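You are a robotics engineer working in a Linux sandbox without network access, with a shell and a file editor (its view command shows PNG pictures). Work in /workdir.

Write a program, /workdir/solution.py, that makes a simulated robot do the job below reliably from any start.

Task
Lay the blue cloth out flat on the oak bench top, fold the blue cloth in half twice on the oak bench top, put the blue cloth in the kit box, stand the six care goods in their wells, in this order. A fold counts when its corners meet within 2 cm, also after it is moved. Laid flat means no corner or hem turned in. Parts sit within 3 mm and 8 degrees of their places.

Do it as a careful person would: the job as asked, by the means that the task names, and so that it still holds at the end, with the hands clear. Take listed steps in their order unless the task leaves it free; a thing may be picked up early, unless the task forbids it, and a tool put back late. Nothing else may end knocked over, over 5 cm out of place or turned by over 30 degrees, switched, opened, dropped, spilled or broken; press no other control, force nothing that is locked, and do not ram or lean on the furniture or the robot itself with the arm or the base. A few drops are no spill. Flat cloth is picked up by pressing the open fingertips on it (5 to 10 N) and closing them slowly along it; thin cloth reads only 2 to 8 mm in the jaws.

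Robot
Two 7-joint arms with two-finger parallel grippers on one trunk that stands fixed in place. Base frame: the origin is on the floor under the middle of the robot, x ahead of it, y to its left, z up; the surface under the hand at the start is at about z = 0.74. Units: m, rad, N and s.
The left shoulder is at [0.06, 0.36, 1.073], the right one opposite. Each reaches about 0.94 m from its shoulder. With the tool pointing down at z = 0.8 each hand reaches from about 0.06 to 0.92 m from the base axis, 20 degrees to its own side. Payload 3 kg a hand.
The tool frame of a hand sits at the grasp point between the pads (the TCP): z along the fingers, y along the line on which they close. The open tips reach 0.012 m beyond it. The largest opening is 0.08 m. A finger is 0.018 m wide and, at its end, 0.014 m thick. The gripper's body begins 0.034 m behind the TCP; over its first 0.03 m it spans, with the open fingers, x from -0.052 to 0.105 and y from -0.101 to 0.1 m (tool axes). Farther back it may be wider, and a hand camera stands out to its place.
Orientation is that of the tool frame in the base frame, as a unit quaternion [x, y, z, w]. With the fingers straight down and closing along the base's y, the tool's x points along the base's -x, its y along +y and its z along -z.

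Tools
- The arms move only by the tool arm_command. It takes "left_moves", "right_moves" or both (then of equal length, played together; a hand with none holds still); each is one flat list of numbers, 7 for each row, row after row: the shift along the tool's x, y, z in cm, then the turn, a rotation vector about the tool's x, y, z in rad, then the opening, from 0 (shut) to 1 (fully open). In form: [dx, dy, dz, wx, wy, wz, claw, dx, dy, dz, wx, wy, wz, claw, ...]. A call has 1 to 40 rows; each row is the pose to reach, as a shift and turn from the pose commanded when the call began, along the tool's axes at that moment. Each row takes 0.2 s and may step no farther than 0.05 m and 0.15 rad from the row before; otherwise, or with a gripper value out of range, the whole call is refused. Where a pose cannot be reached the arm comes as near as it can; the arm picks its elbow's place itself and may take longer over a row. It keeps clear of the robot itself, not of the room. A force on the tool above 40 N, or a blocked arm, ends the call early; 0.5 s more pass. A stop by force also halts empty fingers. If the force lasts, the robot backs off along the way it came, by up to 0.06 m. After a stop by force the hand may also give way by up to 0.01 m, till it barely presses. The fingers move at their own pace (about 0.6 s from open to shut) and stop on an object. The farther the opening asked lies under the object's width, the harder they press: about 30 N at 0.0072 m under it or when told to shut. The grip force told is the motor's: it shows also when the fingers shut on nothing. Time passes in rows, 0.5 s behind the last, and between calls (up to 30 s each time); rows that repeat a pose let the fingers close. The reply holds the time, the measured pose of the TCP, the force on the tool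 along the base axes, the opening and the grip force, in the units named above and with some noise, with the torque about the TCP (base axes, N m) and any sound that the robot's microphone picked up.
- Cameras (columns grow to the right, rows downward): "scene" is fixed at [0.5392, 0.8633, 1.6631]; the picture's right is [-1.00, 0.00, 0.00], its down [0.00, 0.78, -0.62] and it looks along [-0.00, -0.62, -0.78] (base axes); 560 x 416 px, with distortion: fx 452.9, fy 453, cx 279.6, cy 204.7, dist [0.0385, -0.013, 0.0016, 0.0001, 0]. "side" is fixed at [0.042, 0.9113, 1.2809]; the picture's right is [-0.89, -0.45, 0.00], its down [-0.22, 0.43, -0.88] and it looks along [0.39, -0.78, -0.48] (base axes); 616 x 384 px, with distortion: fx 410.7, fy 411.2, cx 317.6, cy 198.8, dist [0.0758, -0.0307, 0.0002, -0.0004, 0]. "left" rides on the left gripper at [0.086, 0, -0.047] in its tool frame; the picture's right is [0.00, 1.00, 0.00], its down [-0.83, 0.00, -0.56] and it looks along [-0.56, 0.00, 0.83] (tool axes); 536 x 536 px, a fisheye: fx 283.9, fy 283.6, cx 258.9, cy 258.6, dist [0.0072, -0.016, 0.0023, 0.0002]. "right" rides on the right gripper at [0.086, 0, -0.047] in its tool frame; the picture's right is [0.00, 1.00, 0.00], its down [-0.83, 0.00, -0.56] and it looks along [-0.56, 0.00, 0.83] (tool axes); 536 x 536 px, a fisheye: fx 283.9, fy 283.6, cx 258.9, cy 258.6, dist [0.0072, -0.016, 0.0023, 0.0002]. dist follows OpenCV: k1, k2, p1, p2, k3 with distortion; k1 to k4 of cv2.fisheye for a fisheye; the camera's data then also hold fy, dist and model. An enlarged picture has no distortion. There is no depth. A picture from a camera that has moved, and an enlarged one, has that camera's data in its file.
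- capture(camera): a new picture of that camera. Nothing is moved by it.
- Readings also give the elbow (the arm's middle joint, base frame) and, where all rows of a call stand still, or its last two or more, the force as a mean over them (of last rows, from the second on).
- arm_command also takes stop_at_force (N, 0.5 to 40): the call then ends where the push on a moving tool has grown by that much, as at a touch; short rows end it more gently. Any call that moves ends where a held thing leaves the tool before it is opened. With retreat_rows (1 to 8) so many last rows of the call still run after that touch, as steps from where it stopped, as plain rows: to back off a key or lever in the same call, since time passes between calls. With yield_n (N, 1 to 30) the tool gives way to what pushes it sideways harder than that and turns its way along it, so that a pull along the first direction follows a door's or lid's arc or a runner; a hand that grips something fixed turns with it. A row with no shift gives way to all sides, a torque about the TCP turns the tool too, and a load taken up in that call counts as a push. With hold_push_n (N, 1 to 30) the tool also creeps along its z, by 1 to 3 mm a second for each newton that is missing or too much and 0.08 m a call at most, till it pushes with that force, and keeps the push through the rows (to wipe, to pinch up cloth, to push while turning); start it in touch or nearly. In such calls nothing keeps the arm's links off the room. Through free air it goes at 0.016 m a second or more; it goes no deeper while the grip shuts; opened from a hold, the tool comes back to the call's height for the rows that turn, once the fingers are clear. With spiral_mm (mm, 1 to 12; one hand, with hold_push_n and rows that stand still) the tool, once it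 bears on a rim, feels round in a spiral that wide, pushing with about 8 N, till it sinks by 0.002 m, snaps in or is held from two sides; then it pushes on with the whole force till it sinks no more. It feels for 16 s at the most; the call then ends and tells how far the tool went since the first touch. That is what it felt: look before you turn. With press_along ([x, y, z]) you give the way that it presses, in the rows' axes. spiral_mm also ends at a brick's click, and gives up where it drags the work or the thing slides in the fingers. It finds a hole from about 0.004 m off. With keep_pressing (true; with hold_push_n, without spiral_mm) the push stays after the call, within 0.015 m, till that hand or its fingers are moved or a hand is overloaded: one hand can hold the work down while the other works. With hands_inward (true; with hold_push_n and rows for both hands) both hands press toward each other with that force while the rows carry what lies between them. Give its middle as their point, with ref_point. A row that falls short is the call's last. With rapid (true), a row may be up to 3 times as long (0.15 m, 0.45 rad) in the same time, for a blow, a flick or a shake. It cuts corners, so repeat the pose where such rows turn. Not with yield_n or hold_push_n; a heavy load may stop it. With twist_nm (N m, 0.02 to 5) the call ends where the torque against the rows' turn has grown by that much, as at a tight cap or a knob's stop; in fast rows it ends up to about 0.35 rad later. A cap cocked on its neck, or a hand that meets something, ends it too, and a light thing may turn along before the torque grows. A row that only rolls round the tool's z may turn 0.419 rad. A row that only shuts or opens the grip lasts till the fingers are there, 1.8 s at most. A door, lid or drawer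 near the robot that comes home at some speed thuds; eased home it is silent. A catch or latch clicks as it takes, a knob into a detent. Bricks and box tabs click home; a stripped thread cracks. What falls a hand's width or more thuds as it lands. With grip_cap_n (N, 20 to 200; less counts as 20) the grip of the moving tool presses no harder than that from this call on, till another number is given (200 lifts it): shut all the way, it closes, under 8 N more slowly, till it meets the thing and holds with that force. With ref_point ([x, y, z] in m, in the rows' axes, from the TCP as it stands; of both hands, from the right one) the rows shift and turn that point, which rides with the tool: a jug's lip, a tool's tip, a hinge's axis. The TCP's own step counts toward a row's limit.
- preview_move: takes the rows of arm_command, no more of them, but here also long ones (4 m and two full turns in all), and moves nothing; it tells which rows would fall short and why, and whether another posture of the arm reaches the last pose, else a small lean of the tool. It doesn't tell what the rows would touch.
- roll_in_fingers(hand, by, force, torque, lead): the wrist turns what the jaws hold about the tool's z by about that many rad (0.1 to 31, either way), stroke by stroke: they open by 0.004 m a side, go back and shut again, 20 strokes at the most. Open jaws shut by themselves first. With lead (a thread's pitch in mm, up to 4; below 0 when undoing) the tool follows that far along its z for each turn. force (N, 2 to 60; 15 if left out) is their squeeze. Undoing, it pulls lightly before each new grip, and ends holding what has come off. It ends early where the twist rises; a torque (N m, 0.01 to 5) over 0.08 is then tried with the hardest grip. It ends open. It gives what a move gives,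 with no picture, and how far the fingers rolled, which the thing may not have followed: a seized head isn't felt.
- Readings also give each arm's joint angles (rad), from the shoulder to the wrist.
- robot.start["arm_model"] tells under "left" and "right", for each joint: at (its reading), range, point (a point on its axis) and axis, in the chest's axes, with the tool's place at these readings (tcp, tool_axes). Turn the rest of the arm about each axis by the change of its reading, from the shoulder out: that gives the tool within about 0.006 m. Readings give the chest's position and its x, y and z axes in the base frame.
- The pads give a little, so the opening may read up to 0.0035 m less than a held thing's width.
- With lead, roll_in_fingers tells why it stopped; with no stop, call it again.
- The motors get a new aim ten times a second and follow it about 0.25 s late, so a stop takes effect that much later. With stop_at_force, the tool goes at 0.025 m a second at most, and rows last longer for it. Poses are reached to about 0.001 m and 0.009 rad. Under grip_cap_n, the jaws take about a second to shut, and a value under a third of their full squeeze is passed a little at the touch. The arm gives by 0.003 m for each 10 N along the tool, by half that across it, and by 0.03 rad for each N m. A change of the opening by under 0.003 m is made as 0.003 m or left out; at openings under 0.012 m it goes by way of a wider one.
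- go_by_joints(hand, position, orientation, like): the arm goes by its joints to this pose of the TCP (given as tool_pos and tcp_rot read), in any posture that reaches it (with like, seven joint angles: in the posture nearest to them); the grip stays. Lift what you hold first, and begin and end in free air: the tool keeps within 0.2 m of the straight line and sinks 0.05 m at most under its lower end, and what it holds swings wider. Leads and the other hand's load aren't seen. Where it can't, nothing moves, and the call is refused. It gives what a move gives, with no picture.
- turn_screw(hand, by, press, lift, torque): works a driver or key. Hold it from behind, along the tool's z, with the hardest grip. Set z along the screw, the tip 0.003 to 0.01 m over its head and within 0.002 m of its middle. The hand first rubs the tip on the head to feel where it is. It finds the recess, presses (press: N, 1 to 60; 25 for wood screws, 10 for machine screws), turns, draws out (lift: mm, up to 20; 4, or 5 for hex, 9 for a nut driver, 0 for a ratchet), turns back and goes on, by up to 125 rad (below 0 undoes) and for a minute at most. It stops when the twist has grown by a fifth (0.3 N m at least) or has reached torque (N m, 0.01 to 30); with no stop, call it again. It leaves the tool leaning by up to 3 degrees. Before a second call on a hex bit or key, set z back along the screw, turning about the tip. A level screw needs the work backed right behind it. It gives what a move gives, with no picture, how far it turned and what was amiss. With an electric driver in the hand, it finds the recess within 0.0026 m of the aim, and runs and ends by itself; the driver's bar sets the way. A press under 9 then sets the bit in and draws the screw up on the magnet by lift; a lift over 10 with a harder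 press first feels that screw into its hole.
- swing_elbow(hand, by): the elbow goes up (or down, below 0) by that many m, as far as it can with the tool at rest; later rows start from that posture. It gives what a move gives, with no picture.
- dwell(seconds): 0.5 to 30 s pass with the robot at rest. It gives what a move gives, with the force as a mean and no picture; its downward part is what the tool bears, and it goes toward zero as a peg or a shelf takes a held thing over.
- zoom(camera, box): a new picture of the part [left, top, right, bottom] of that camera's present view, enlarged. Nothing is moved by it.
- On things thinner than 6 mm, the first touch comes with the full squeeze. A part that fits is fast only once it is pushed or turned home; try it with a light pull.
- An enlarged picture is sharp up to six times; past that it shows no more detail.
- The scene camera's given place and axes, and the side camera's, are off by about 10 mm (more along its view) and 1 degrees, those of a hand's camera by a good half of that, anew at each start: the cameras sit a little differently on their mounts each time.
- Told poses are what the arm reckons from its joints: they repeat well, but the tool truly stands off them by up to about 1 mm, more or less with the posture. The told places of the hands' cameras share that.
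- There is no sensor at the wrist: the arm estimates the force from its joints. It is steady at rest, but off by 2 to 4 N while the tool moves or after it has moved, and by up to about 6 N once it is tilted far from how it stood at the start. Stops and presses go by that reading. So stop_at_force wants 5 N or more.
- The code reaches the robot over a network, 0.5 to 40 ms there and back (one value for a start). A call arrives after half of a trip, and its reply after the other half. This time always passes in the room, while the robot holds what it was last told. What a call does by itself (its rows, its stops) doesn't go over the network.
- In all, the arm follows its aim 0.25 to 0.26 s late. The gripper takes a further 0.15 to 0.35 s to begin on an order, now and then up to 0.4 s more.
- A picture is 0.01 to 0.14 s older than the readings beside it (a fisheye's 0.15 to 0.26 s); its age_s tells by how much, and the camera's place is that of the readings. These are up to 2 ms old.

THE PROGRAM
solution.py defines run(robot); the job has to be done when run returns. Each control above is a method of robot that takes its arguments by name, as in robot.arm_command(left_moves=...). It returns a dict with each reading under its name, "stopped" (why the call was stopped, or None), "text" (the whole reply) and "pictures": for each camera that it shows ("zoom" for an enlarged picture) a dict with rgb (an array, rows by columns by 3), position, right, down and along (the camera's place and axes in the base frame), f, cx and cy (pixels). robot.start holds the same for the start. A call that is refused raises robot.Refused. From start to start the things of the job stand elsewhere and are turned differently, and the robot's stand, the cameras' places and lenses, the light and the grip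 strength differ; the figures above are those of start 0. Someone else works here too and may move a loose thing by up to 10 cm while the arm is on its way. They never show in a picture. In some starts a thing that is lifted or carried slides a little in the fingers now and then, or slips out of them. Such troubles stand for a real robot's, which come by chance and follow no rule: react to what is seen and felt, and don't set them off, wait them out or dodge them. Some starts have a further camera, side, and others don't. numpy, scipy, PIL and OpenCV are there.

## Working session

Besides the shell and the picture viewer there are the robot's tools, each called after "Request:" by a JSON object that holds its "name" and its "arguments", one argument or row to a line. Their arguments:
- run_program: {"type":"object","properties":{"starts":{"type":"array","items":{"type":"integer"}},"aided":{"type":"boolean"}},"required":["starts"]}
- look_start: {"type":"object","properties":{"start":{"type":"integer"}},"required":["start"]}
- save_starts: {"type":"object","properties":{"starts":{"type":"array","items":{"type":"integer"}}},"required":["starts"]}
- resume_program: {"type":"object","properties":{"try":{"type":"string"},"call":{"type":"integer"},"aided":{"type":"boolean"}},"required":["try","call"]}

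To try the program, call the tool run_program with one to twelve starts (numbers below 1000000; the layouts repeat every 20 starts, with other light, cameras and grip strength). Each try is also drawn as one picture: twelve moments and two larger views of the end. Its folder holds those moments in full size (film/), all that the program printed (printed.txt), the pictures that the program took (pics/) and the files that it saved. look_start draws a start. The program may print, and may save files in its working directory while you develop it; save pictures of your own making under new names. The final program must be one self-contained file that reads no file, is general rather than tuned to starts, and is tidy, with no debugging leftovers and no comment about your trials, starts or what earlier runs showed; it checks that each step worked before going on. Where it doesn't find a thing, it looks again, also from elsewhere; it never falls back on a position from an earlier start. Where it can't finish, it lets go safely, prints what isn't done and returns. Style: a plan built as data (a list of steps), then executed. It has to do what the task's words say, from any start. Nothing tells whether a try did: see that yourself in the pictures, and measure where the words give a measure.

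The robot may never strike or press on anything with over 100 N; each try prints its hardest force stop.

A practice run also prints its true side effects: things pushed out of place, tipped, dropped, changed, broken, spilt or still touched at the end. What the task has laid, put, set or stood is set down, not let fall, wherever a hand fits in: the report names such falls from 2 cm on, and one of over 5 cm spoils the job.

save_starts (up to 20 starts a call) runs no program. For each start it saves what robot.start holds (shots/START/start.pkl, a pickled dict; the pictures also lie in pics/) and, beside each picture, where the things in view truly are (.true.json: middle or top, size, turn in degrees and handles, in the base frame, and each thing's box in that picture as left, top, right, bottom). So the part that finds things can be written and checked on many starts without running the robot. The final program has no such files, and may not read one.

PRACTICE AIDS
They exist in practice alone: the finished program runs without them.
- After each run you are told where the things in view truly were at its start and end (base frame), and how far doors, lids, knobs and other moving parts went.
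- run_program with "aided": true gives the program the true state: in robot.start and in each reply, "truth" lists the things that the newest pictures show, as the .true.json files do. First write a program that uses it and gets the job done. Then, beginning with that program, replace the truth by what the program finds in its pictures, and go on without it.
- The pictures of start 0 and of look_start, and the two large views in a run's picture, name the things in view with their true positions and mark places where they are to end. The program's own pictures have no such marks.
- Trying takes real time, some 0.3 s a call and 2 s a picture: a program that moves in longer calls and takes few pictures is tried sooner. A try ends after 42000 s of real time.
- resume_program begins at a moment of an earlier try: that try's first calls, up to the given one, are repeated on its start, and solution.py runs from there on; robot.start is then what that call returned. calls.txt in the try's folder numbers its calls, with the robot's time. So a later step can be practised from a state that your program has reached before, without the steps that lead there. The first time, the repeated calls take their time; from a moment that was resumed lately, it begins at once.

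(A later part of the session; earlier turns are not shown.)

```bash
cd /workdir; wc -l src/*.py; cat build.sh; ls runs 2>/dev/null | tail -5; ls
```

```text
   400 src/a_core.py
    63 src/b_bench.py
   220 src/c_find.py
   130 src/d_shape.py
   199 src/e_room.py
   331 src/f_goods.py
   559 src/g_cloth.py
    62 src/h_plan.py
  1964 total
#!/bin/sh
cd /workdir; F=""; for n in "$@"; do F="$F dev/$n.py"; done; cat src/[a-y]*.py dev/hooks.py $F > solution.py; python3 lint.py
117_start176
117_start177
117_start178
117_start179
117_start180
build.sh
cam.py
dev
g_cloth_before_two.py
kin.py
lg.sh
lint.py
m1.txt
m2.txt
mock.py
mock2.py
mounts6.pkl
odd.sh
off.py
pics
queue.txt
r.sh
rr.sh
rs.sh
runs
seq.sh
sh2.py
sheet.py
shots
solution.py
src
src_037
src_053
src_060
src_065
src_077
src_100
src_110
src_old
start0
sumrun.sh
sumstarts.py
t1.py
t10.py
t11.py
t12.py
t13.py
t14.py
t15.py
t16.py
t17.py
t18.py
t19.py
t2.py
t20.py
t21.py
t22.py
t23.py
t24.py
t25.py
t26.py
t27.py
t28.py
t29.py
t3.py
t30.py
t31.py
t32.py
t33.py
t34.py
t35.py
t36.py
t37.py
t38.py
t39.py
t39b.py
t4.py
t40.py
t41.py
t42.py
t43.py
t44.py
t45.py
t46.py
t47.py
t48.py
t49.py
t5.py
t50.py
t51.py
t52.py
t53.py
t54.py
t55.py
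t56.py
t57.py
t58.py
t59.py
t6.py
t60.py
t61.py
t62.py
t63.py
t64.py
t65.py
t66.py
t67.py
t68.py
t7.py
t8.py
t9.py
v
```

```bash
cd /workdir; cat src/g_cloth.py | head -420
```

```text
# ---------------------------------------------------------------- handling the cloth

# heights of the fingertips over the bench: short of the cloth, just clear of one layer, bearing on it
HOVER, SKIM, PRESS = 0.006, 0.0032, 0.001
PINCH_GAP = 0.044
DRAG_GAP = 0.07
SWINGS = (0, -0.4, 0.4, -0.8, 0.8)
STILL = np.zeros(2)

# where a hand comes down: the heading of the ridge that it would pinch up, its opening, and how far it then slides
Spot = namedtuple("Spot", "xy ridge gap sweep", defaults=(PINCH_GAP, STILL))


class Cloth:
    """Looks at the cloth, pinches it and lets it go."""

    def __init__(self, arms, room):
        self.arms, self.room = arms, room
        self.shape = None
        self.shunned = []           # hands and places at which a pinch has just failed

    def outline_in(self, view, grain=0.001):
        room = self.room
        low, high = room.edges[[0, 2]] + 0.003, room.edges[[1, 3]] - 0.003
        plan = view.plan(low, high, BENCH_Z + 0.002, grain)
        blue = ((warmth(plan) < -0.02) & (plan[..., 1] > plan[..., 0])).astype(np.uint8)
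        box = room.bay + turned([(-0.11, -0.11), (-0.11, 0.11), (0.22, 0.11), (0.22, -0.11)], room.box_heading())
        in_box = cv2.fillConvexPoly(np.zeros_like(blue), np.int32((box - low)[:, ::-1] / grain), 1)
        blue &= (in_box == 0) | (plan[..., 1] > 1.28 * plan[..., 0] + 3)
        found = outlines(cv2.morphologyEx(blue, cv2.MORPH_OPEN, np.ones((3, 3))), low, grain)
        outline, area = max(found, key=lambda f: f[1], default=(None, 0.0))
        return Shape(outline) if area > 0.004 else None

    def aside(self, hand):
        """Where a hand waits while the other one works on the cloth."""
        return Pose(0.58, self.room.work[1] + 0.44 * SIDE[hand], 0.96, -SIDE[hand] * np.pi / 2)

    def see(self, around=None):
        """Finds the cloth's outline from above; looks from elsewhere if it is not under the camera."""
        work = self.room.work
        if around is None:
            around = work if self.shape else work + [0, 0.15]
        for shift in ((0, 0), (0, 0.25), (0, -0.25), (0.15, 0.1), (-0.1, 0.1)):
            above = {h: view_pose(h, around - [0, 0.02 * SIDE[h]], -SIDE[h] * np.pi / 2, 0.38, 0.45) for h in HANDS}
            hand, other = sorted(HANDS, key=lambda h: norm(camera_place(above[h])[:2] - around) + 0.015 * SIDE[h])
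            self.shape = self.outline_in(self.arms.look_from(hand, {other: self.aside(other), hand: above[hand]}))
            if self.shape and norm(self.shape.middle - around) < 0.13:
                return self.shape
            around = self.shape.middle if self.shape else work + shift
        raise Trouble("the cloth is not to be seen")

    def curls(self):
        """The corners of the flat cloth, each with how far it sticks out when seen at a slant from across the cloth."""
        flat, found = self.shape, []
        self.arms.travel({h: camera_at(flat.centre + [0, 0.36 * SIDE[h]], -SIDE[h] * np.pi / 2, 0.2, 0.45) for h in HANDS},
                         within=0.06, rest=1)
        for hand in HANDS:
            slanted = self.outline_in(self.arms.look(hand))
            if not slanted or slanted.share < 0.8:
                raise Trouble("the cloth is not to be seen from the side")
            far = sorted(flat.frame, key=lambda corner: corner[1] * SIDE[hand])[:2]
            found += [(-slanted.tip_at(corner).short, corner) for corner in far]
        return found

    def pinch_poses(self, hand, spot, swings=(0,)):
        """Poses for a spot that are in reach and clear of everything, the plainest first, with their cost."""
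        middle, options = middle_yaw(hand, spot.xy), []
        if any(h == hand and norm(spot.xy - place) < 0.01 for h, place in self.shunned):
            return []
        cramped = 4 * max(0.42 - norm(spot.xy - SHOULDER[hand][:2]), 0.0)
        for flip, swing, pitch in product((0, np.pi), swings, (0, -0.15, 0.15, -0.3, 0.3, 0.45)):
            pose = over_bench(pitched(spot.xy, 0, wrap(spot.ridge + flip + swing, middle), pitch, spot.gap), HOVER)
            if all(in_reach(hand, p) and self.room.clearance(p) > 0.004 for p in {pose, shifted(pose, spot.sweep)}):
                flipped = 2 * max(-posture(hand, pose)[5], 0.0)
                options.append((cramped + flipped + 0.5 * abs(swing) + abs(pitch) + 0.03 * abs(pose.yaw - middle), pose))
        return sorted(options)

    def pinch_one(self, hand, spots, swings):
        """The plainest pose for the first of these spots that has one."""
        for spot in spots:
            if options := self.pinch_poses(hand, spot, swings):
                return {hand: options[0][1]}
        raise Trouble(f"the {hand} hand cannot reach the cloth")

    def pinch_pair(self, spots, swings=(0,), turn=0.0):
        """The cost of poses for both hands that leave room between the arms, and the poses (None if there are none)."""
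        options = [[(cost, pose, arm_balls(hand, pose)) for cost, pose in self.pinch_poses(hand, spot, swings)
                    if abs(pose.yaw + turn - middle_yaw(hand, self.room.work + [0, 0.12 * SIDE[hand]])) < 2.3]
                   for hand, spot in zip(HANDS, spots)]
        for left, right in sorted(product(*options), key=lambda pair: pair[0][0] + pair[1][0]):
            if room_between(left[2], right[2]) > 0.032:
                return left[0] + right[0], dict(left=left[1], right=right[1])
        return np.inf, None

    def come_down(self, poses, level=PRESS):
        """Brings the fingertips down to this level, two hands from outside; an idle hand steps aside."""
        if not poses:
            raise Trouble("the hands cannot both reach the cloth")
        arms = self.arms
        self.shunned += [(h, xy_of(p)) for h, p in poses.items()]
        ways = {h: arms.route(h, self.aside(h)) for h in HANDS}
        for hand, pose in poses.items():
            outside, above = (within_reach(hand, shifted(pose, by, 0.09)) for by in (apart(poses, hand), (0, 0)))
            ways[hand] = arms.route(hand, outside._replace(z=CLEAR_Z)) + [above, over_bench(pose, 0.018)]
        arms.go(ways)
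        self.settle(poses, np.linspace(level + 0.006, level, 5))

    def settle(self, poses, levels):
        """Lowers the fingertips level by level: a press that begins in free air, or fast, would bounce."""
        self.arms.move({h: [over_bench(p, level) for level in levels] for h, p in poses.items()})

    def rub(self, slides, gap, rows, force, lead=2, rest=2):
        """Presses on the cloth while each hand slides that far and its fingers go to this gap."""
        poses = {h: self.arms.pose(h) for h in slides}
        ways = {h: [shifted(p, slides[h] * k)._replace(gap=p.gap + (gap - p.gap) * k) for k in np.linspace(0, 1, rows)]
                for h, p in poses.items()}
        if self.arms.move(ways, lead=lead, rest=rest, hold_push_n=force):
            self.arms.set_gap(slides, gap, rest=rest)

    def pinch(self, poses, drifts=None):
        """Presses the open fingertips on the cloth and shuts them slowly, drifting so that no hem is strained."""
        self.come_down(poses)
        self.rub(drifts or dict.fromkeys(poses, STILL), 0.0, 9, 7, rest=6)
        self.lift(poses, 0.03)
        self.check_hold(poses)

    def drag(self, hand, xy, yaw, places, turn):
        """Presses with open fingers, so firmly that all plies come along, and slides them through these places."""
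        self.come_down({hand: over_bench(Pose(*xy, 0, yaw, gap=DRAG_GAP), HOVER)}, PRESS + 0.002)
        pressing = self.arms.pose(hand)
        way = [pressing._replace(x=x, y=y, yaw=pressing.yaw + turn) for x, y in places]
        if self.arms.move({hand: way}, step=0.02, lead=4, rest=2, hold_push_n=10):
            self.arms.go({hand: [p._replace(z=self.arms.pose(hand).z) for p in way[-1:]]}, step=0.02, lead=2, hold_push_n=8)
        self.ease_off([hand], 0.004)

    def lift(self, hands, height, **options):
        self.arms.move({h: [shifted(self.arms.pose(h), (0, 0), height)] for h in hands}, **options)

    def check_hold(self, hands):
        if min(map(self.arms.gap, hands)) < 0.0007:
            raise Trouble("the cloth is not in the fingers")
        self.shunned = []

    def press_and_slide(self, slides, gap):
        """Irons the cloth under the hands while they slide and their fingers open; then takes them off it."""
        self.settle({h: self.arms.pose(h) for h in slides}, (SKIM, 0.002, PRESS))
        self.rub(slides, gap, 6, 6)
        self.ease_off(slides, 0.0035)

    def ease_off(self, hands, height):
        """Takes the push away slowly, or the cloth would snap back."""
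        self.lift(hands, height, step=height / 6)
        self.rise(hands)

    def rise(self, hands):
        poses = {h: self.arms.pose(h) for h in hands}
        self.arms.go({h: [within_reach(h, shifted(p, by, dz)) for by, dz in (((0, 0), 0.07), (apart(poses, h), 0.10))]
                      for h, p in poses.items()}, step=0.025)
        self.shunned = []

    def carry(self, poses, stations, width=None):
        """The ways of one hand, or of two as a pair, through stations (middle, height over the bench, turn so far)."""
        ways = {hand: [] for hand in poses}
        for (middle, height, turn), (hand, pose) in product(stations, poses.items()):
            offset = xy_of(pose) - middle_of(poses)
            xy = middle + turned(offset * width / 2 / norm(offset) if width else offset, turn)
            moved = Pose(*xy, BENCH_Z + height, pose.yaw + turn, *turned(pose[4:6], turn), 0.0)
            ways[hand].append(within_reach(hand, moved))
        return ways

    def let_go(self):
        """Lowers the cloth if it hangs from a hand, opens the fingers and takes the hands away."""
        arms = self.arms
        holding = [h for h in HANDS if arms.asked_gap[h] == 0 and arms.gap(h) > 0.0007]
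        if holding:
            arms.move({h: [within_reach(h, arms.pose(h)._replace(z=min(arms.pose(h).z, BENCH_Z + 0.05)))] for h in holding})
            arms.set_gap(holding, 0.04)
        arms.part_hands()
        for hand in filter(arms.has_strayed, HANDS):
            arms.by_joints(hand, arms.pose(hand))


def over_bench(pose, level):
    """The pose at the height that leaves its fingertips this far over the bench."""
    lean = norm(np.array(pose[4:6]))
    return pose._replace(z=BENCH_Z + level + TIP * np.cos(lean) + 0.009 * np.sin(lean))


def middle_of(poses):
    return np.mean([xy_of(pose) for pose in poses.values()], axis=0)


def apart(poses, hand):
    """A step away from the other hand, if there is one: the longer, the closer they are."""
    offset = xy_of(poses[hand]) - middle_of(poses)
    return (len(poses) - 1) * np.clip(0.15 - norm(offset), 0.02, 0.09) * unit(heading(offset))


# ---------------------------------------------------------------- spreading the cloth

GIVE_UP = 3000                  # s on the robot's clock, after which the cloth is not laid out anew
FARTHEST = 0.85                 # x at which the hands can still hang it up
FLAT = 0.006                    # how much a hem of the flat cloth may be short


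class Spreader:
    """Works on the cloth until it lies flat."""

    def __init__(self, cloth):
        self.cloth, self.arms, self.room = cloth, cloth.arms, cloth.room
        self.begin()

    def begin(self):
        self.held = []              # the places at which the cloth was last let go
        self.over = False           # whether it was turned over then, which leaves the held hem turned in
        self.ironed = []            # the directions in which it was ironed since
        self.skimmed = []           # the turned-in tips that were skimmed since
        self.largest = 0.0          # the share of its area that has shown at best
        self.stalls = 0             # how often in a row that has not grown

    def spread(self):
        self.begin()
        while self.arms.clock() < GIVE_UP:
            try:
                shape = self.cloth.see()
                if len(self.ironed) >= 2 and shape.is_flat(FLAT + 0.001 * len(self.ironed)):
                    return
                if ends := self.next_stroke(shape):
                    self.stroke(ends)
                else:
                    self.rehang(shape)
            except Trouble as trouble:
                print("while spreading the cloth:", trouble)
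                self.cloth.let_go()
        raise Trouble("the cloth does not lie flat")

    def next_stroke(self, shape):
        """The two opposite tips to stroke next, or None if stroking will not help."""
        def may_yield(tip):
            return tip.short > BLUNT and all(tip.short < old.short - 0.004 or norm(tip.xy - old.xy) > 0.07
                                             for old in self.skimmed)

        def urge(ends):
            across = ends[0].xy - ends[1].xy
            times = sum(abs(across @ way) > 0.25 for way in self.ironed)
            return (times == 0) - norm(across) - 0.008 * times

        if not shape.lies_open() or norm(shape.middle - self.room.work) > 0.085:
            return None
        diagonals = [shape.tips()[first::2] for first in (0, 1)]
        if shape.flaps():
            return next((ends for ends in diagonals if any(map(may_yield, ends))), None)
        if shape.is_nearly_square() and norm(shape.sides[0]) > CLOTH_SIDE - 0.012 and not self.over and len(self.ironed) < 4:
            return max(diagonals, key=urge)
        return None

    def stroke(self, ends):
        """Skims two opposite tips outward. If neither is turned in, it irons them and draws their diagonal straight."""
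        cloth = self.cloth
        flaps = [tip for tip in ends if tip.short > BLUNT]
        tips = dict(zip(HANDS, sorted(ends, key=lambda tip: -tip.xy[1])))
        across = tips["left"].xy - tips["right"].xy
        outward = {h: SIDE[h] * across / norm(across) for h in HANDS}
        depth = {h: max(0.055, 2 * tip.short + 0.022) for h, tip in tips.items()}
        self.skimmed += flaps
        self.ironed += [] if flaps else [outward["left"]]
        poses = cloth.pinch_pair([Spot(tips[h].xy - depth[h] * outward[h], heading(across), 0.0, (depth[h] + 0.025) * outward[h])
                                  for h in HANDS], SWINGS)[1]
        cloth.come_down(poses, SKIM)
        beyond = 0.012 if flaps else -0.014
        self.arms.move({h: [over_bench(shifted(p, (depth[h] + beyond) * outward[h]), SKIM)] for h, p in poses.items()},
                       step=0.008)
        if flaps:
            cloth.rise(poses)
        else:
            slack = np.clip(CLOTH_SIDE * np.sqrt(2) - 0.002 - norm(across), 0.002, 0.08)
            cloth.press_and_slide({h: slack / 2 * outward[h] for h in HANDS}, 0.0)

    def rehang(self, shape):
        """Hangs the cloth by two corners and lays it down; the other way up if a hanging corner stayed turned under."""
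        self.stalls = 0 if shape.share > self.largest + 0.04 else self.stalls + 1
        self.largest, self.ironed, self.skimmed = max(self.largest, shape.share), [], []
        tucks = [tip.xy for tip in shape.flaps() if self.held and norm(tip.xy - self.held).min() > 0.15]
        if self.held and not tucks and shape.share > 0.72 and self.stalls % 3 == 2:
            tucks = sorted(shape.frame, key=lambda xy: norm(xy - self.held).min())[2:]
        over = bool(tucks) and not self.over
        if over:
            avoid, dislike = tucks, 1.5
        else:
            avoid, dislike = self.held, 3.0 if self.over else 0.9 * (shape.share > 0.56)
        stuck = self.stalls >= (4 if shape.share < 0.7 else 9)
        juts = shape.points[:, 1].max() > self.room.edges[3] - 0.01
        poses = not stuck and not juts and self.best_pair(shape, avoid, dislike, deep=shape.share < 0.65 and self.stalls % 2)
        if poses:
            self.stretch_and_lay(shape, poses, over)
            self.held, self.over = [xy_of(self.arms.pose(hand)) for hand in HANDS], over
        else:
            self.begin()
            self.tow(shape, aloft=stuck)

    def best_pair(self, shape, avoid, dislike, deep):
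        """The poses for the two vertices most worth holding, or None. One place to avoid costs `dislike`, two far more."""
        def merit_of(a, b):
            avoided = sum(any(norm(vertex.xy - xy) < 0.08 for xy in avoid) for vertex in (a, b))
            return pair_merit(shape, a, b) - dislike * avoided - 3 * (avoided == 2)

        pairs = [(merit_of(a, b), a, b) for a, b in permutations(shape.vertices, 2)
                 if norm(a.xy - b.xy) > 0.13 and abs(wrap(heading(a.xy - b.xy) - np.pi / 2)) < 1.62]
        best = (max((pair[0] for pair in pairs), default=0) - 1.5 - (dislike + 0.5) * len(avoid), None)
        for merit, a, b in sorted(pairs, key=lambda pair: -pair[0]):
            if merit < best[0]:
                break
            spots = [spot_at(a, deep), spot_at(b, deep)]
            turn = wrap(np.pi / 2 - heading(spots[0].xy - spots[1].xy))
            cost, poses = self.cloth.pinch_pair(spots, SWINGS, turn)
            best = max(best, (merit - 0.8 * cost - 0.25 * abs(turn), poses), key=lambda option: option[0])
        return best[1]

    def tow(self, shape, aloft):
        """Drags the cloth to the work square; from the box's side, or if it is there already, it goes through the air."""
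        cloth, work = self.cloth, self.room.work
        way = work - shape.middle
        hand = "right" if way[1] > 0.12 else "left"
        aloft = aloft or hand == "right" or norm(way) < 0.05
        ahead = shape.points[np.argmax((shape.points - shape.middle) @ way
                                       - 3 * np.abs(cross(shape.points - shape.middle, way)))]
        xy = shape.middle + (0.6 if aloft or shape.share > 0.4 else 0.1) * (ahead - shape.middle)
        spots = chain([Spot(xy, heading(way), 0.05)], (Spot(xy, heading(way), 0.03) for xy in shape.places_near(xy)))
        poses = cloth.pinch_one(hand, spots, np.arange(-1.5, 1.6, 0.5))
        xy = xy_of(poses[hand])
        cloth.pinch(poses)
        if aloft:
            stations = [(xy, 0.30, 0), (work + [0.13, 0], 0.28, 0), (work - [0.11, 0], 0.03, 0)]
        else:
            stations = [(xy + way, 0.045, 0), (xy + way, 0.03, 0)]
        self.arms.go(cloth.carry(poses, stations), within=0.04)
        self.arms.set_gap([hand], 0.05)

    def stretch_and_lay(self, shape, poses, over):
        """Hangs the cloth from both hands, draws it taut and lays it down behind them, the other way up if `over`."""
        arms, cloth = self.arms, self.cloth
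        across = xy_of(poses["left"]) - xy_of(poses["right"])
        turn = wrap(np.pi / 2 - heading(across))
        way = np.array([np.sign(cross(across, shape.middle - middle_of(poses))) * (-1 if over else 1), 0])
        give = {h: SIDE[h] * PINCH_GAP / 2 * abs(cross(unit(p.yaw), across)) / norm(across) for h, p in poses.items()}
        cloth.pinch(poses, {h: -give[h] * across / norm(across) * (norm(across) > 0.2) for h in HANDS})
        middle, end = middle_of(poses), self.room.work + way * (CLOTH_SIDE / 2 - 0.03)
        start = np.minimum(end - 0.33 * way + [0, 0.02], FARTHEST)
        arms.go(cloth.carry(poses, [(middle + (start - middle) * k ** 2, 0.10 + 0.21 * k ** 0.5, turn * k)
                                    for k in np.linspace(0.1, 1, 5)], arms.span()), within=0.04)
        arms.move(cloth.carry(poses, [(start, 0.31, turn)], 0.35), step=0.005, stop_at_force=6)
        width = arms.span() - 0.005
        end[1] += max(0.0, width - 0.245) * 0.7
        slope = ((0, 0.29), (0.35, 0.235), (0.92, 0.035), (1, 0.03 if over else TIP + HOVER))
        arms.go(cloth.carry(poses, [(start + (end - start) * k, height, turn) for k, height in slope], width), step=0.035)
        if over:
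            arms.set_gap(HANDS, PINCH_GAP)
            cloth.rise(HANDS)
        else:
            cloth.press_and_slide({h: 0.015 * way + [0, give[h]] for h in HANDS}, PINCH_GAP)


def spot_at(vertex, deep):
    """Where to pinch a vertex of the outline. A deep pinch takes one layer."""
    inset = 0.055 if deep else np.clip(0.027 / np.tan(vertex.angle / 2), 0.02, 0.035)
    return Spot(vertex.xy + inset * unit(vertex.inward), vertex.inward)


# ---------------------------------------------------------------- folding the cloth and putting it away

HALF = CLOTH_SIDE / 2
HANG = 0.17                     # a fold this high over the bench leaves both halves hanging
TAUT = 0.241                    # between the hands that hold the first fold
OBLONG, PACK = 0.012, 0.0105    # how far the outline may be off after one fold, and after two
JUT = 0.021                     # of the oblong's end over the bench's edge; a longer end would droop and stay bent
BY_FACES = 0.016                # from that edge to the hand that takes the end by its faces
SHORT_OF, WIDE_OF = 0.007, 0.004    # where that end is laid: the box's rim will push the upper plies back a little
OVER_PACK = 0.006               # height of fingertips that just clear four plies
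# the end's way onto the other end: share of the distance, height, and lean of the fingers towards the fold
ARC = ((0.04, 0.03, -0.75), (0.25, 0.075, -0.3), (0.5, 0.09, 0.0), (0.8, 0.07, 0.3), (0.97, 0.04, 0.42), (1.0, 0.022, 0.42))


class Folder:
    """Folds the flat cloth twice and draws it into the box."""

    def __init__(self, cloth):
        self.cloth, self.arms, self.room = cloth, cloth.arms, cloth.room
        self.closed = None          # the way that the first fold faces; later, the corner where both folds meet
        self.length = None          # of the oblong's open side

    def lower_side(self, line):
        """Which half of the flat cloth is to lie below: the one with the shorter hem, unless a curled corner would be tucked."""
        shape, curls = self.cloth.shape, self.cloth.curls()

        def risk(side):
            a, b = (corner.xy for corner in shape.corners if side * cross(corner.xy - shape.centre, line) > 0)
            curl = max(height for height, xy in curls if side * cross(xy - shape.centre, line) > 0)
            return norm(a - b) + 3 * max(curl - 0.008, 0)

        return np.array([min((-1, 1), key=risk), 0])

    def fold_first(self):
        """Pinches the middle line near both hems, lifts until both halves hang, and lays them down, the fold leading."""
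        arms, cloth, room = self.arms, self.cloth, self.room
        centre, lines = cloth.shape.middle_lines()
        line = max(lines, key=lambda line: abs(line[1]))
        line = line * np.sign(line[1]) * (1 - PINCH_GAP / norm(line))
        way = self.lower_side(line)
        centre = centre - 0.002 * way       # the half that lies below loses a little in the bend
        end = np.array([max(room.edges[0] + 0.085, 0.43), room.work[1]]) + 0.26 * np.maximum(way, 0)
        slope = [(end - before * way, height, np.pi / 2 - heading(line))
                 for before, height in ((0.26, HANG), (0.26, 0.15), (0.13, 0.105), (0.015, 0.03), (0.0, 0.021))]
        poses = cloth.pinch_pair([Spot(centre + SIDE[h] * line / 2, heading(line)) for h in HANDS])[1]
        cloth.pinch(poses)
        width = max(norm(line), TAUT)
        arms.go(cloth.carry(poses, [(centre, HANG, 0), slope[0]], width), step=0.025, rest=2)
        cloth.check_hold(poses)
        arms.go(cloth.carry(poses, slope[1:], width), step=0.025)
```

```bash
cd /workdir; cat src/g_cloth.py | tail -n +421; cat src/h_plan.py
```

```text
        arms.set_gap(poses, 0.03)
        arms.go({h: [within_reach(h, shifted(arms.pose(h), 0.03 * way, 0.02))] for h in poses}, step=0.02)
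        cloth.rise(poses)
        self.closed = way
        if not cloth.see(end - 0.07 * way).is_oblong(HALF, CLOTH_SIDE, OBLONG + self.leeway(), rounded=0.016):
            raise Trouble("the halves do not lie on each other")
        self.length = norm(np.subtract(*self.open_corners()))

    def open_corners(self):
        """The ends of the oblong's open side, the right one first."""
        corners = sorted((corner.xy for corner in self.cloth.shape.corners), key=lambda xy: xy @ self.closed)
        return sorted(corners[:2], key=lambda xy: xy[1])

    def open_side(self):
        """The right end of the oblong's open side, the direction of that side, and the one from it to the fold."""
        foot, head = self.open_corners()
        along = unit(heading(head - foot))
        return foot, along, turned(along, -self.closed[0] * np.pi / 2)

    def lane(self):
        """The x nearest to the oblong's at which it can go to the bench's left edge and be taken there."""
        room = self.room
        others = room.bystanders[room.bystanders[:, 1] > room.work[1] - 0.15, 0]

        def cost(x):
            outside = Pose(x - 0.035 * self.closed[0], room.edges[3] + BY_FACES + 0.03, BENCH_Z, lean_y=-1.15)
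            return (abs(x - self.cloth.shape.centre[0]) + 20 * max(norm(wrist_of("left", outside)) - 0.68, 0)
                    + 20 * (0.17 - np.abs(others - x).min(initial=0.17)))

        return min(np.arange(max(room.edges[0] + 0.09, 0.42), 0.75, 0.01), key=cost)

    def slide_over_edge(self):
        """Slides the oblong until its left end juts out over the bench's edge."""
        arms, cloth, room = self.arms, self.cloth, self.room
        lane = self.lane()
        for _ in range(3):
            foot, along, across = self.open_side()
            xy = foot + (self.length - 0.045) * along + HALF / 2 * across
            goal = np.array([lane, room.edges[3] + JUT - 0.045])
            yaw = wrap(heading(along), middle_yaw("left", xy), np.pi)
            cloth.drag("left", xy, yaw, [(lane, (xy[1] + 2 * goal[1]) / 3), goal], np.pi / 2 - heading(along))
            view = arms.look_from("left", {"left": view_pose("left", goal - [0, 0.08], 0.0, 0.3, 0.45)})
            room.measure_left_edge(view)
            cloth.shape = cloth.outline_in(view)
            if not cloth.shape or len(cloth.shape.vertices) < 4:
                raise Trouble("the oblong is not at the bench's edge")
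            foot, along, _ = self.open_side()
            if abs(foot[1] + self.length - room.edges[3] - JUT) < 0.005 and abs(along[0]) < 0.1:
                return
        raise Trouble("the oblong's end does not jut out as it should")

    def fold_second(self):
        """Takes both plies of the jutting end by their faces and carries them over onto the other end."""
        arms, cloth, room = self.arms, self.cloth, self.room
        foot, along, across = self.open_side()
        foot = foot + 0.038 * across
        held = (room.edges[3] + BY_FACES - foot[1]) / along[1]
        landed = self.length - held + SHORT_OF

        def pose(distance, height, lean, gap):
            xy = foot + distance * along - WIDE_OF * (held - distance) / (held - landed) * across
            return Pose(*xy, BENCH_Z + height, heading(along) - np.pi / 2, *(lean * along), gap)

        arms.go({"left": [pose(held + 0.03, 0.16, -0.5, FULL_GAP), pose(held + 0.035, 0.02, -1.15, FULL_GAP),
                          pose(held + 0.03, 0.002, -1.15, FULL_GAP), pose(held, 0.002, -1.15, FULL_GAP)]}, rest=1)
        arms.move({"left": [pose(held, 0.002, -1.15, gap) for gap in np.linspace(0.07, 0, 6)]}, rest=4)
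        arms.go({"left": [pose(held + (landed - held) * share, height, lean, 0.0) for share, height, lean in ARC]}, step=0.022)
        cloth.check_hold(["left"])
        arms.set_gap(["left"], 0.03, rest=2)
        arms.go({"left": [pose(landed - 0.03, 0.026, 0.42, 0.03), pose(landed - 0.05, 0.054, 0.42, 0.03)]}, step=0.015)
        cloth.rise(["left"])
        self.closed = across + along
        self.check_pack(foot + HALF / 2 * along, PACK + 0.004)

    def smooth_pack(self):
        """Skims the pack towards its open corner, which lays the top corner down."""
        cloth, centre, outward = self.cloth, self.cloth.shape.centre, -self.closed_corner()
        poses = cloth.pinch_one("left", [Spot(centre + 0.03 * outward, heading(outward), 0.0, 0.085 * outward)], SWINGS)
        cloth.come_down(poses, OVER_PACK)
        self.arms.move({"left": [over_bench(shifted(poses["left"], 0.085 * outward), OVER_PACK)]}, step=0.008)
        cloth.rise(poses)
        self.check_pack(centre, PACK)

    def check_pack(self, around, within):
        if not self.cloth.see(around).is_oblong(HALF, HALF, within + self.leeway(), rounded=within + 0.006):
            raise Trouble("the quarters do not lie on each other")

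    def leeway(self):
        """The checks ask for less once there is little time left to begin anew."""
        return np.interp(self.arms.clock(), (GIVE_UP - 900, GIVE_UP - 300), (0.0, 0.004))

    def closed_corner(self):
        """The direction of the pack's diagonal that ends where both folds meet."""
        shape = self.cloth.shape
        return max((unit(heading(corner - shape.centre)) for corner in shape.frame), key=lambda way: way @ self.closed)

    def bring_to_box(self):
        """Slides the pack to the box's far left corner, turning it so that its closed corner faces that one."""
        room, centre = self.room, self.cloth.shape.centre
        room.look_at_box()
        goal = room.bay + turned((-0.27, 0.16), room.box_heading())
        goal = goal - [max(norm(goal - SHOULDER["left"][:2]) - 0.76, 0) * 1.25, 0]
        self.closed, before = unit(room.box_heading() - np.pi / 4), self.closed_corner()
        turn = wrap(heading(self.closed) - heading(before), -0.5)
        self.cloth.drag("left", centre, middle_yaw("left", (centre + goal) / 2) - turn / 2, [goal], turn)
        self.check_pack(goal, PACK + 0.002)

    def stow(self):
        """Pinches the pack's closed corner and draws the pack along the compartment's diagonal, over the rim into it."""
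        arms, cloth, room = self.arms, self.cloth, self.room
        way, into = self.closed_corner(), unit(room.box_heading() - np.pi / 4)
        xy = cloth.shape.centre + way * (((cloth.shape.points - cloth.shape.centre) @ way).max() - 0.017)
        stations = [(room.bay + along * into, height, wrap(heading(into) - heading(way)))
                    for along, height in ((-0.15, 0.067), (-0.03, 0.067), (0.062, 0.034), (0.081, 0.028))]

        def path(pose):
            """The hand's body is tipped at the end, to pass over the goods that stand beside the box."""
            over_rim, inside, *laying = cloth.carry({"right": pose}, stations)["right"]
            return [over_rim, inside] + [leant(p, turned(0.2 * into, -np.pi / 2)) for p in laying]

        options = [(cost - 50 * min(0.015, *map(room.goods_clearance, path(pose))), pose)
                   for cost, pose in cloth.pinch_poses("right", Spot(xy, heading(way), 0.06))]
        if not options:
            raise Trouble("the right hand cannot reach the pack")
        pose = min(options)[1]
        cloth.pinch({"right": pose})
        arms.go({"right": path(pose)}, step=0.02)
        arms.set_gap(["right"], 0.024)
        cloth.rise(["right"])
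        room.look_at_box()
        self.check_stowed()

    def check_stowed(self, within=0.013):
        room = self.room
        shape = self.cloth.see(room.bay)
        if np.abs(turned(shape.points - room.bay, -room.box_heading())).max() > BAY_SIDE / 2 + 0.006:
            raise Trouble("the cloth is not inside the box")
        if not shape.is_oblong(HALF, HALF, within + self.leeway(), rounded=0.022):
            raise Trouble("the cloth has not stayed folded")


# ---------------------------------------------------------------- the plan

# undo: how to let go after a failure; back: how many steps earlier to begin again; vital: later steps depend on it
Step = namedtuple("Step", "name action undo tries back vital", defaults=(3, 0, True))


def make_plan(arms):
    room = Room(arms)
    goods, cloth = Goods(arms, room), Cloth(arms, room)
    spreader, folder = Spreader(cloth), Folder(cloth)
    return [
        Step("look over the bench", room.survey, arms.part_hands),
        *[Step(f"get the {good.name} out of the cloth's way", partial(goods.clear_away, good), goods.let_go,
               tries=5, vital=False) for good in GOODS],
        Step("lay the cloth out flat", spreader.spread, cloth.let_go, tries=1),
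        Step("fold the cloth in half", folder.fold_first, cloth.let_go, tries=20, back=1),
        Step("slide the cloth's end over the bench's edge", folder.slide_over_edge, cloth.let_go, tries=20, back=2),
        Step("fold the cloth in half again", folder.fold_second, cloth.let_go, tries=20, back=3),
        Step("smooth the folded cloth", folder.smooth_pack, cloth.let_go, tries=20, back=4),
        Step("slide the folded cloth to the kit box", folder.bring_to_box, cloth.let_go, tries=20, back=5),
        Step("put the cloth in the kit box", folder.stow, cloth.let_go, tries=20, back=6),
        *[Step(f"stand the {good.name} in its well", partial(goods.stand_in_well, good), goods.let_go,
               tries=5, vital=False) for good in GOODS],
        Step("have every good in its well", goods.check_all, goods.let_go, tries=4, back=len(GOODS), vital=False),
        Step("have the cloth still folded in the box", partial(folder.check_stowed, 0.016), arms.part_hands,
             tries=2, vital=False),
    ]


def execute(plan):
    """Takes the steps in their order, repeating those that fail. Returns the names of those not done."""
    failures, done, index = Counter(), set(), 0
    while index < len(plan):
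        step = plan[index]
        try:
            step.action()
            done.add(index)
            index += 1
        except Trouble as trouble:
            print(f"could not {step.name}: {trouble}")
            with suppress(Trouble):
                step.undo()
            failures[index] += 1
            done -= set(range(index - step.back, index + 1)) if step.vital else {index}
            if failures[index] < step.tries:
                index -= step.back
            elif step.vital:
                break
            else:
                failures[index] = 0
                index += 1
    return [step.name for index, step in enumerate(plan) if index not in done]


def run(robot):
    arms = Arms(robot)
    left_undone = execute(make_plan(arms))
    with suppress(Trouble):
        arms.travel({hand: parked(hand) for hand in HANDS})
    print("not done: " + "; ".join(left_undone) if left_undone else "the job is done")
```

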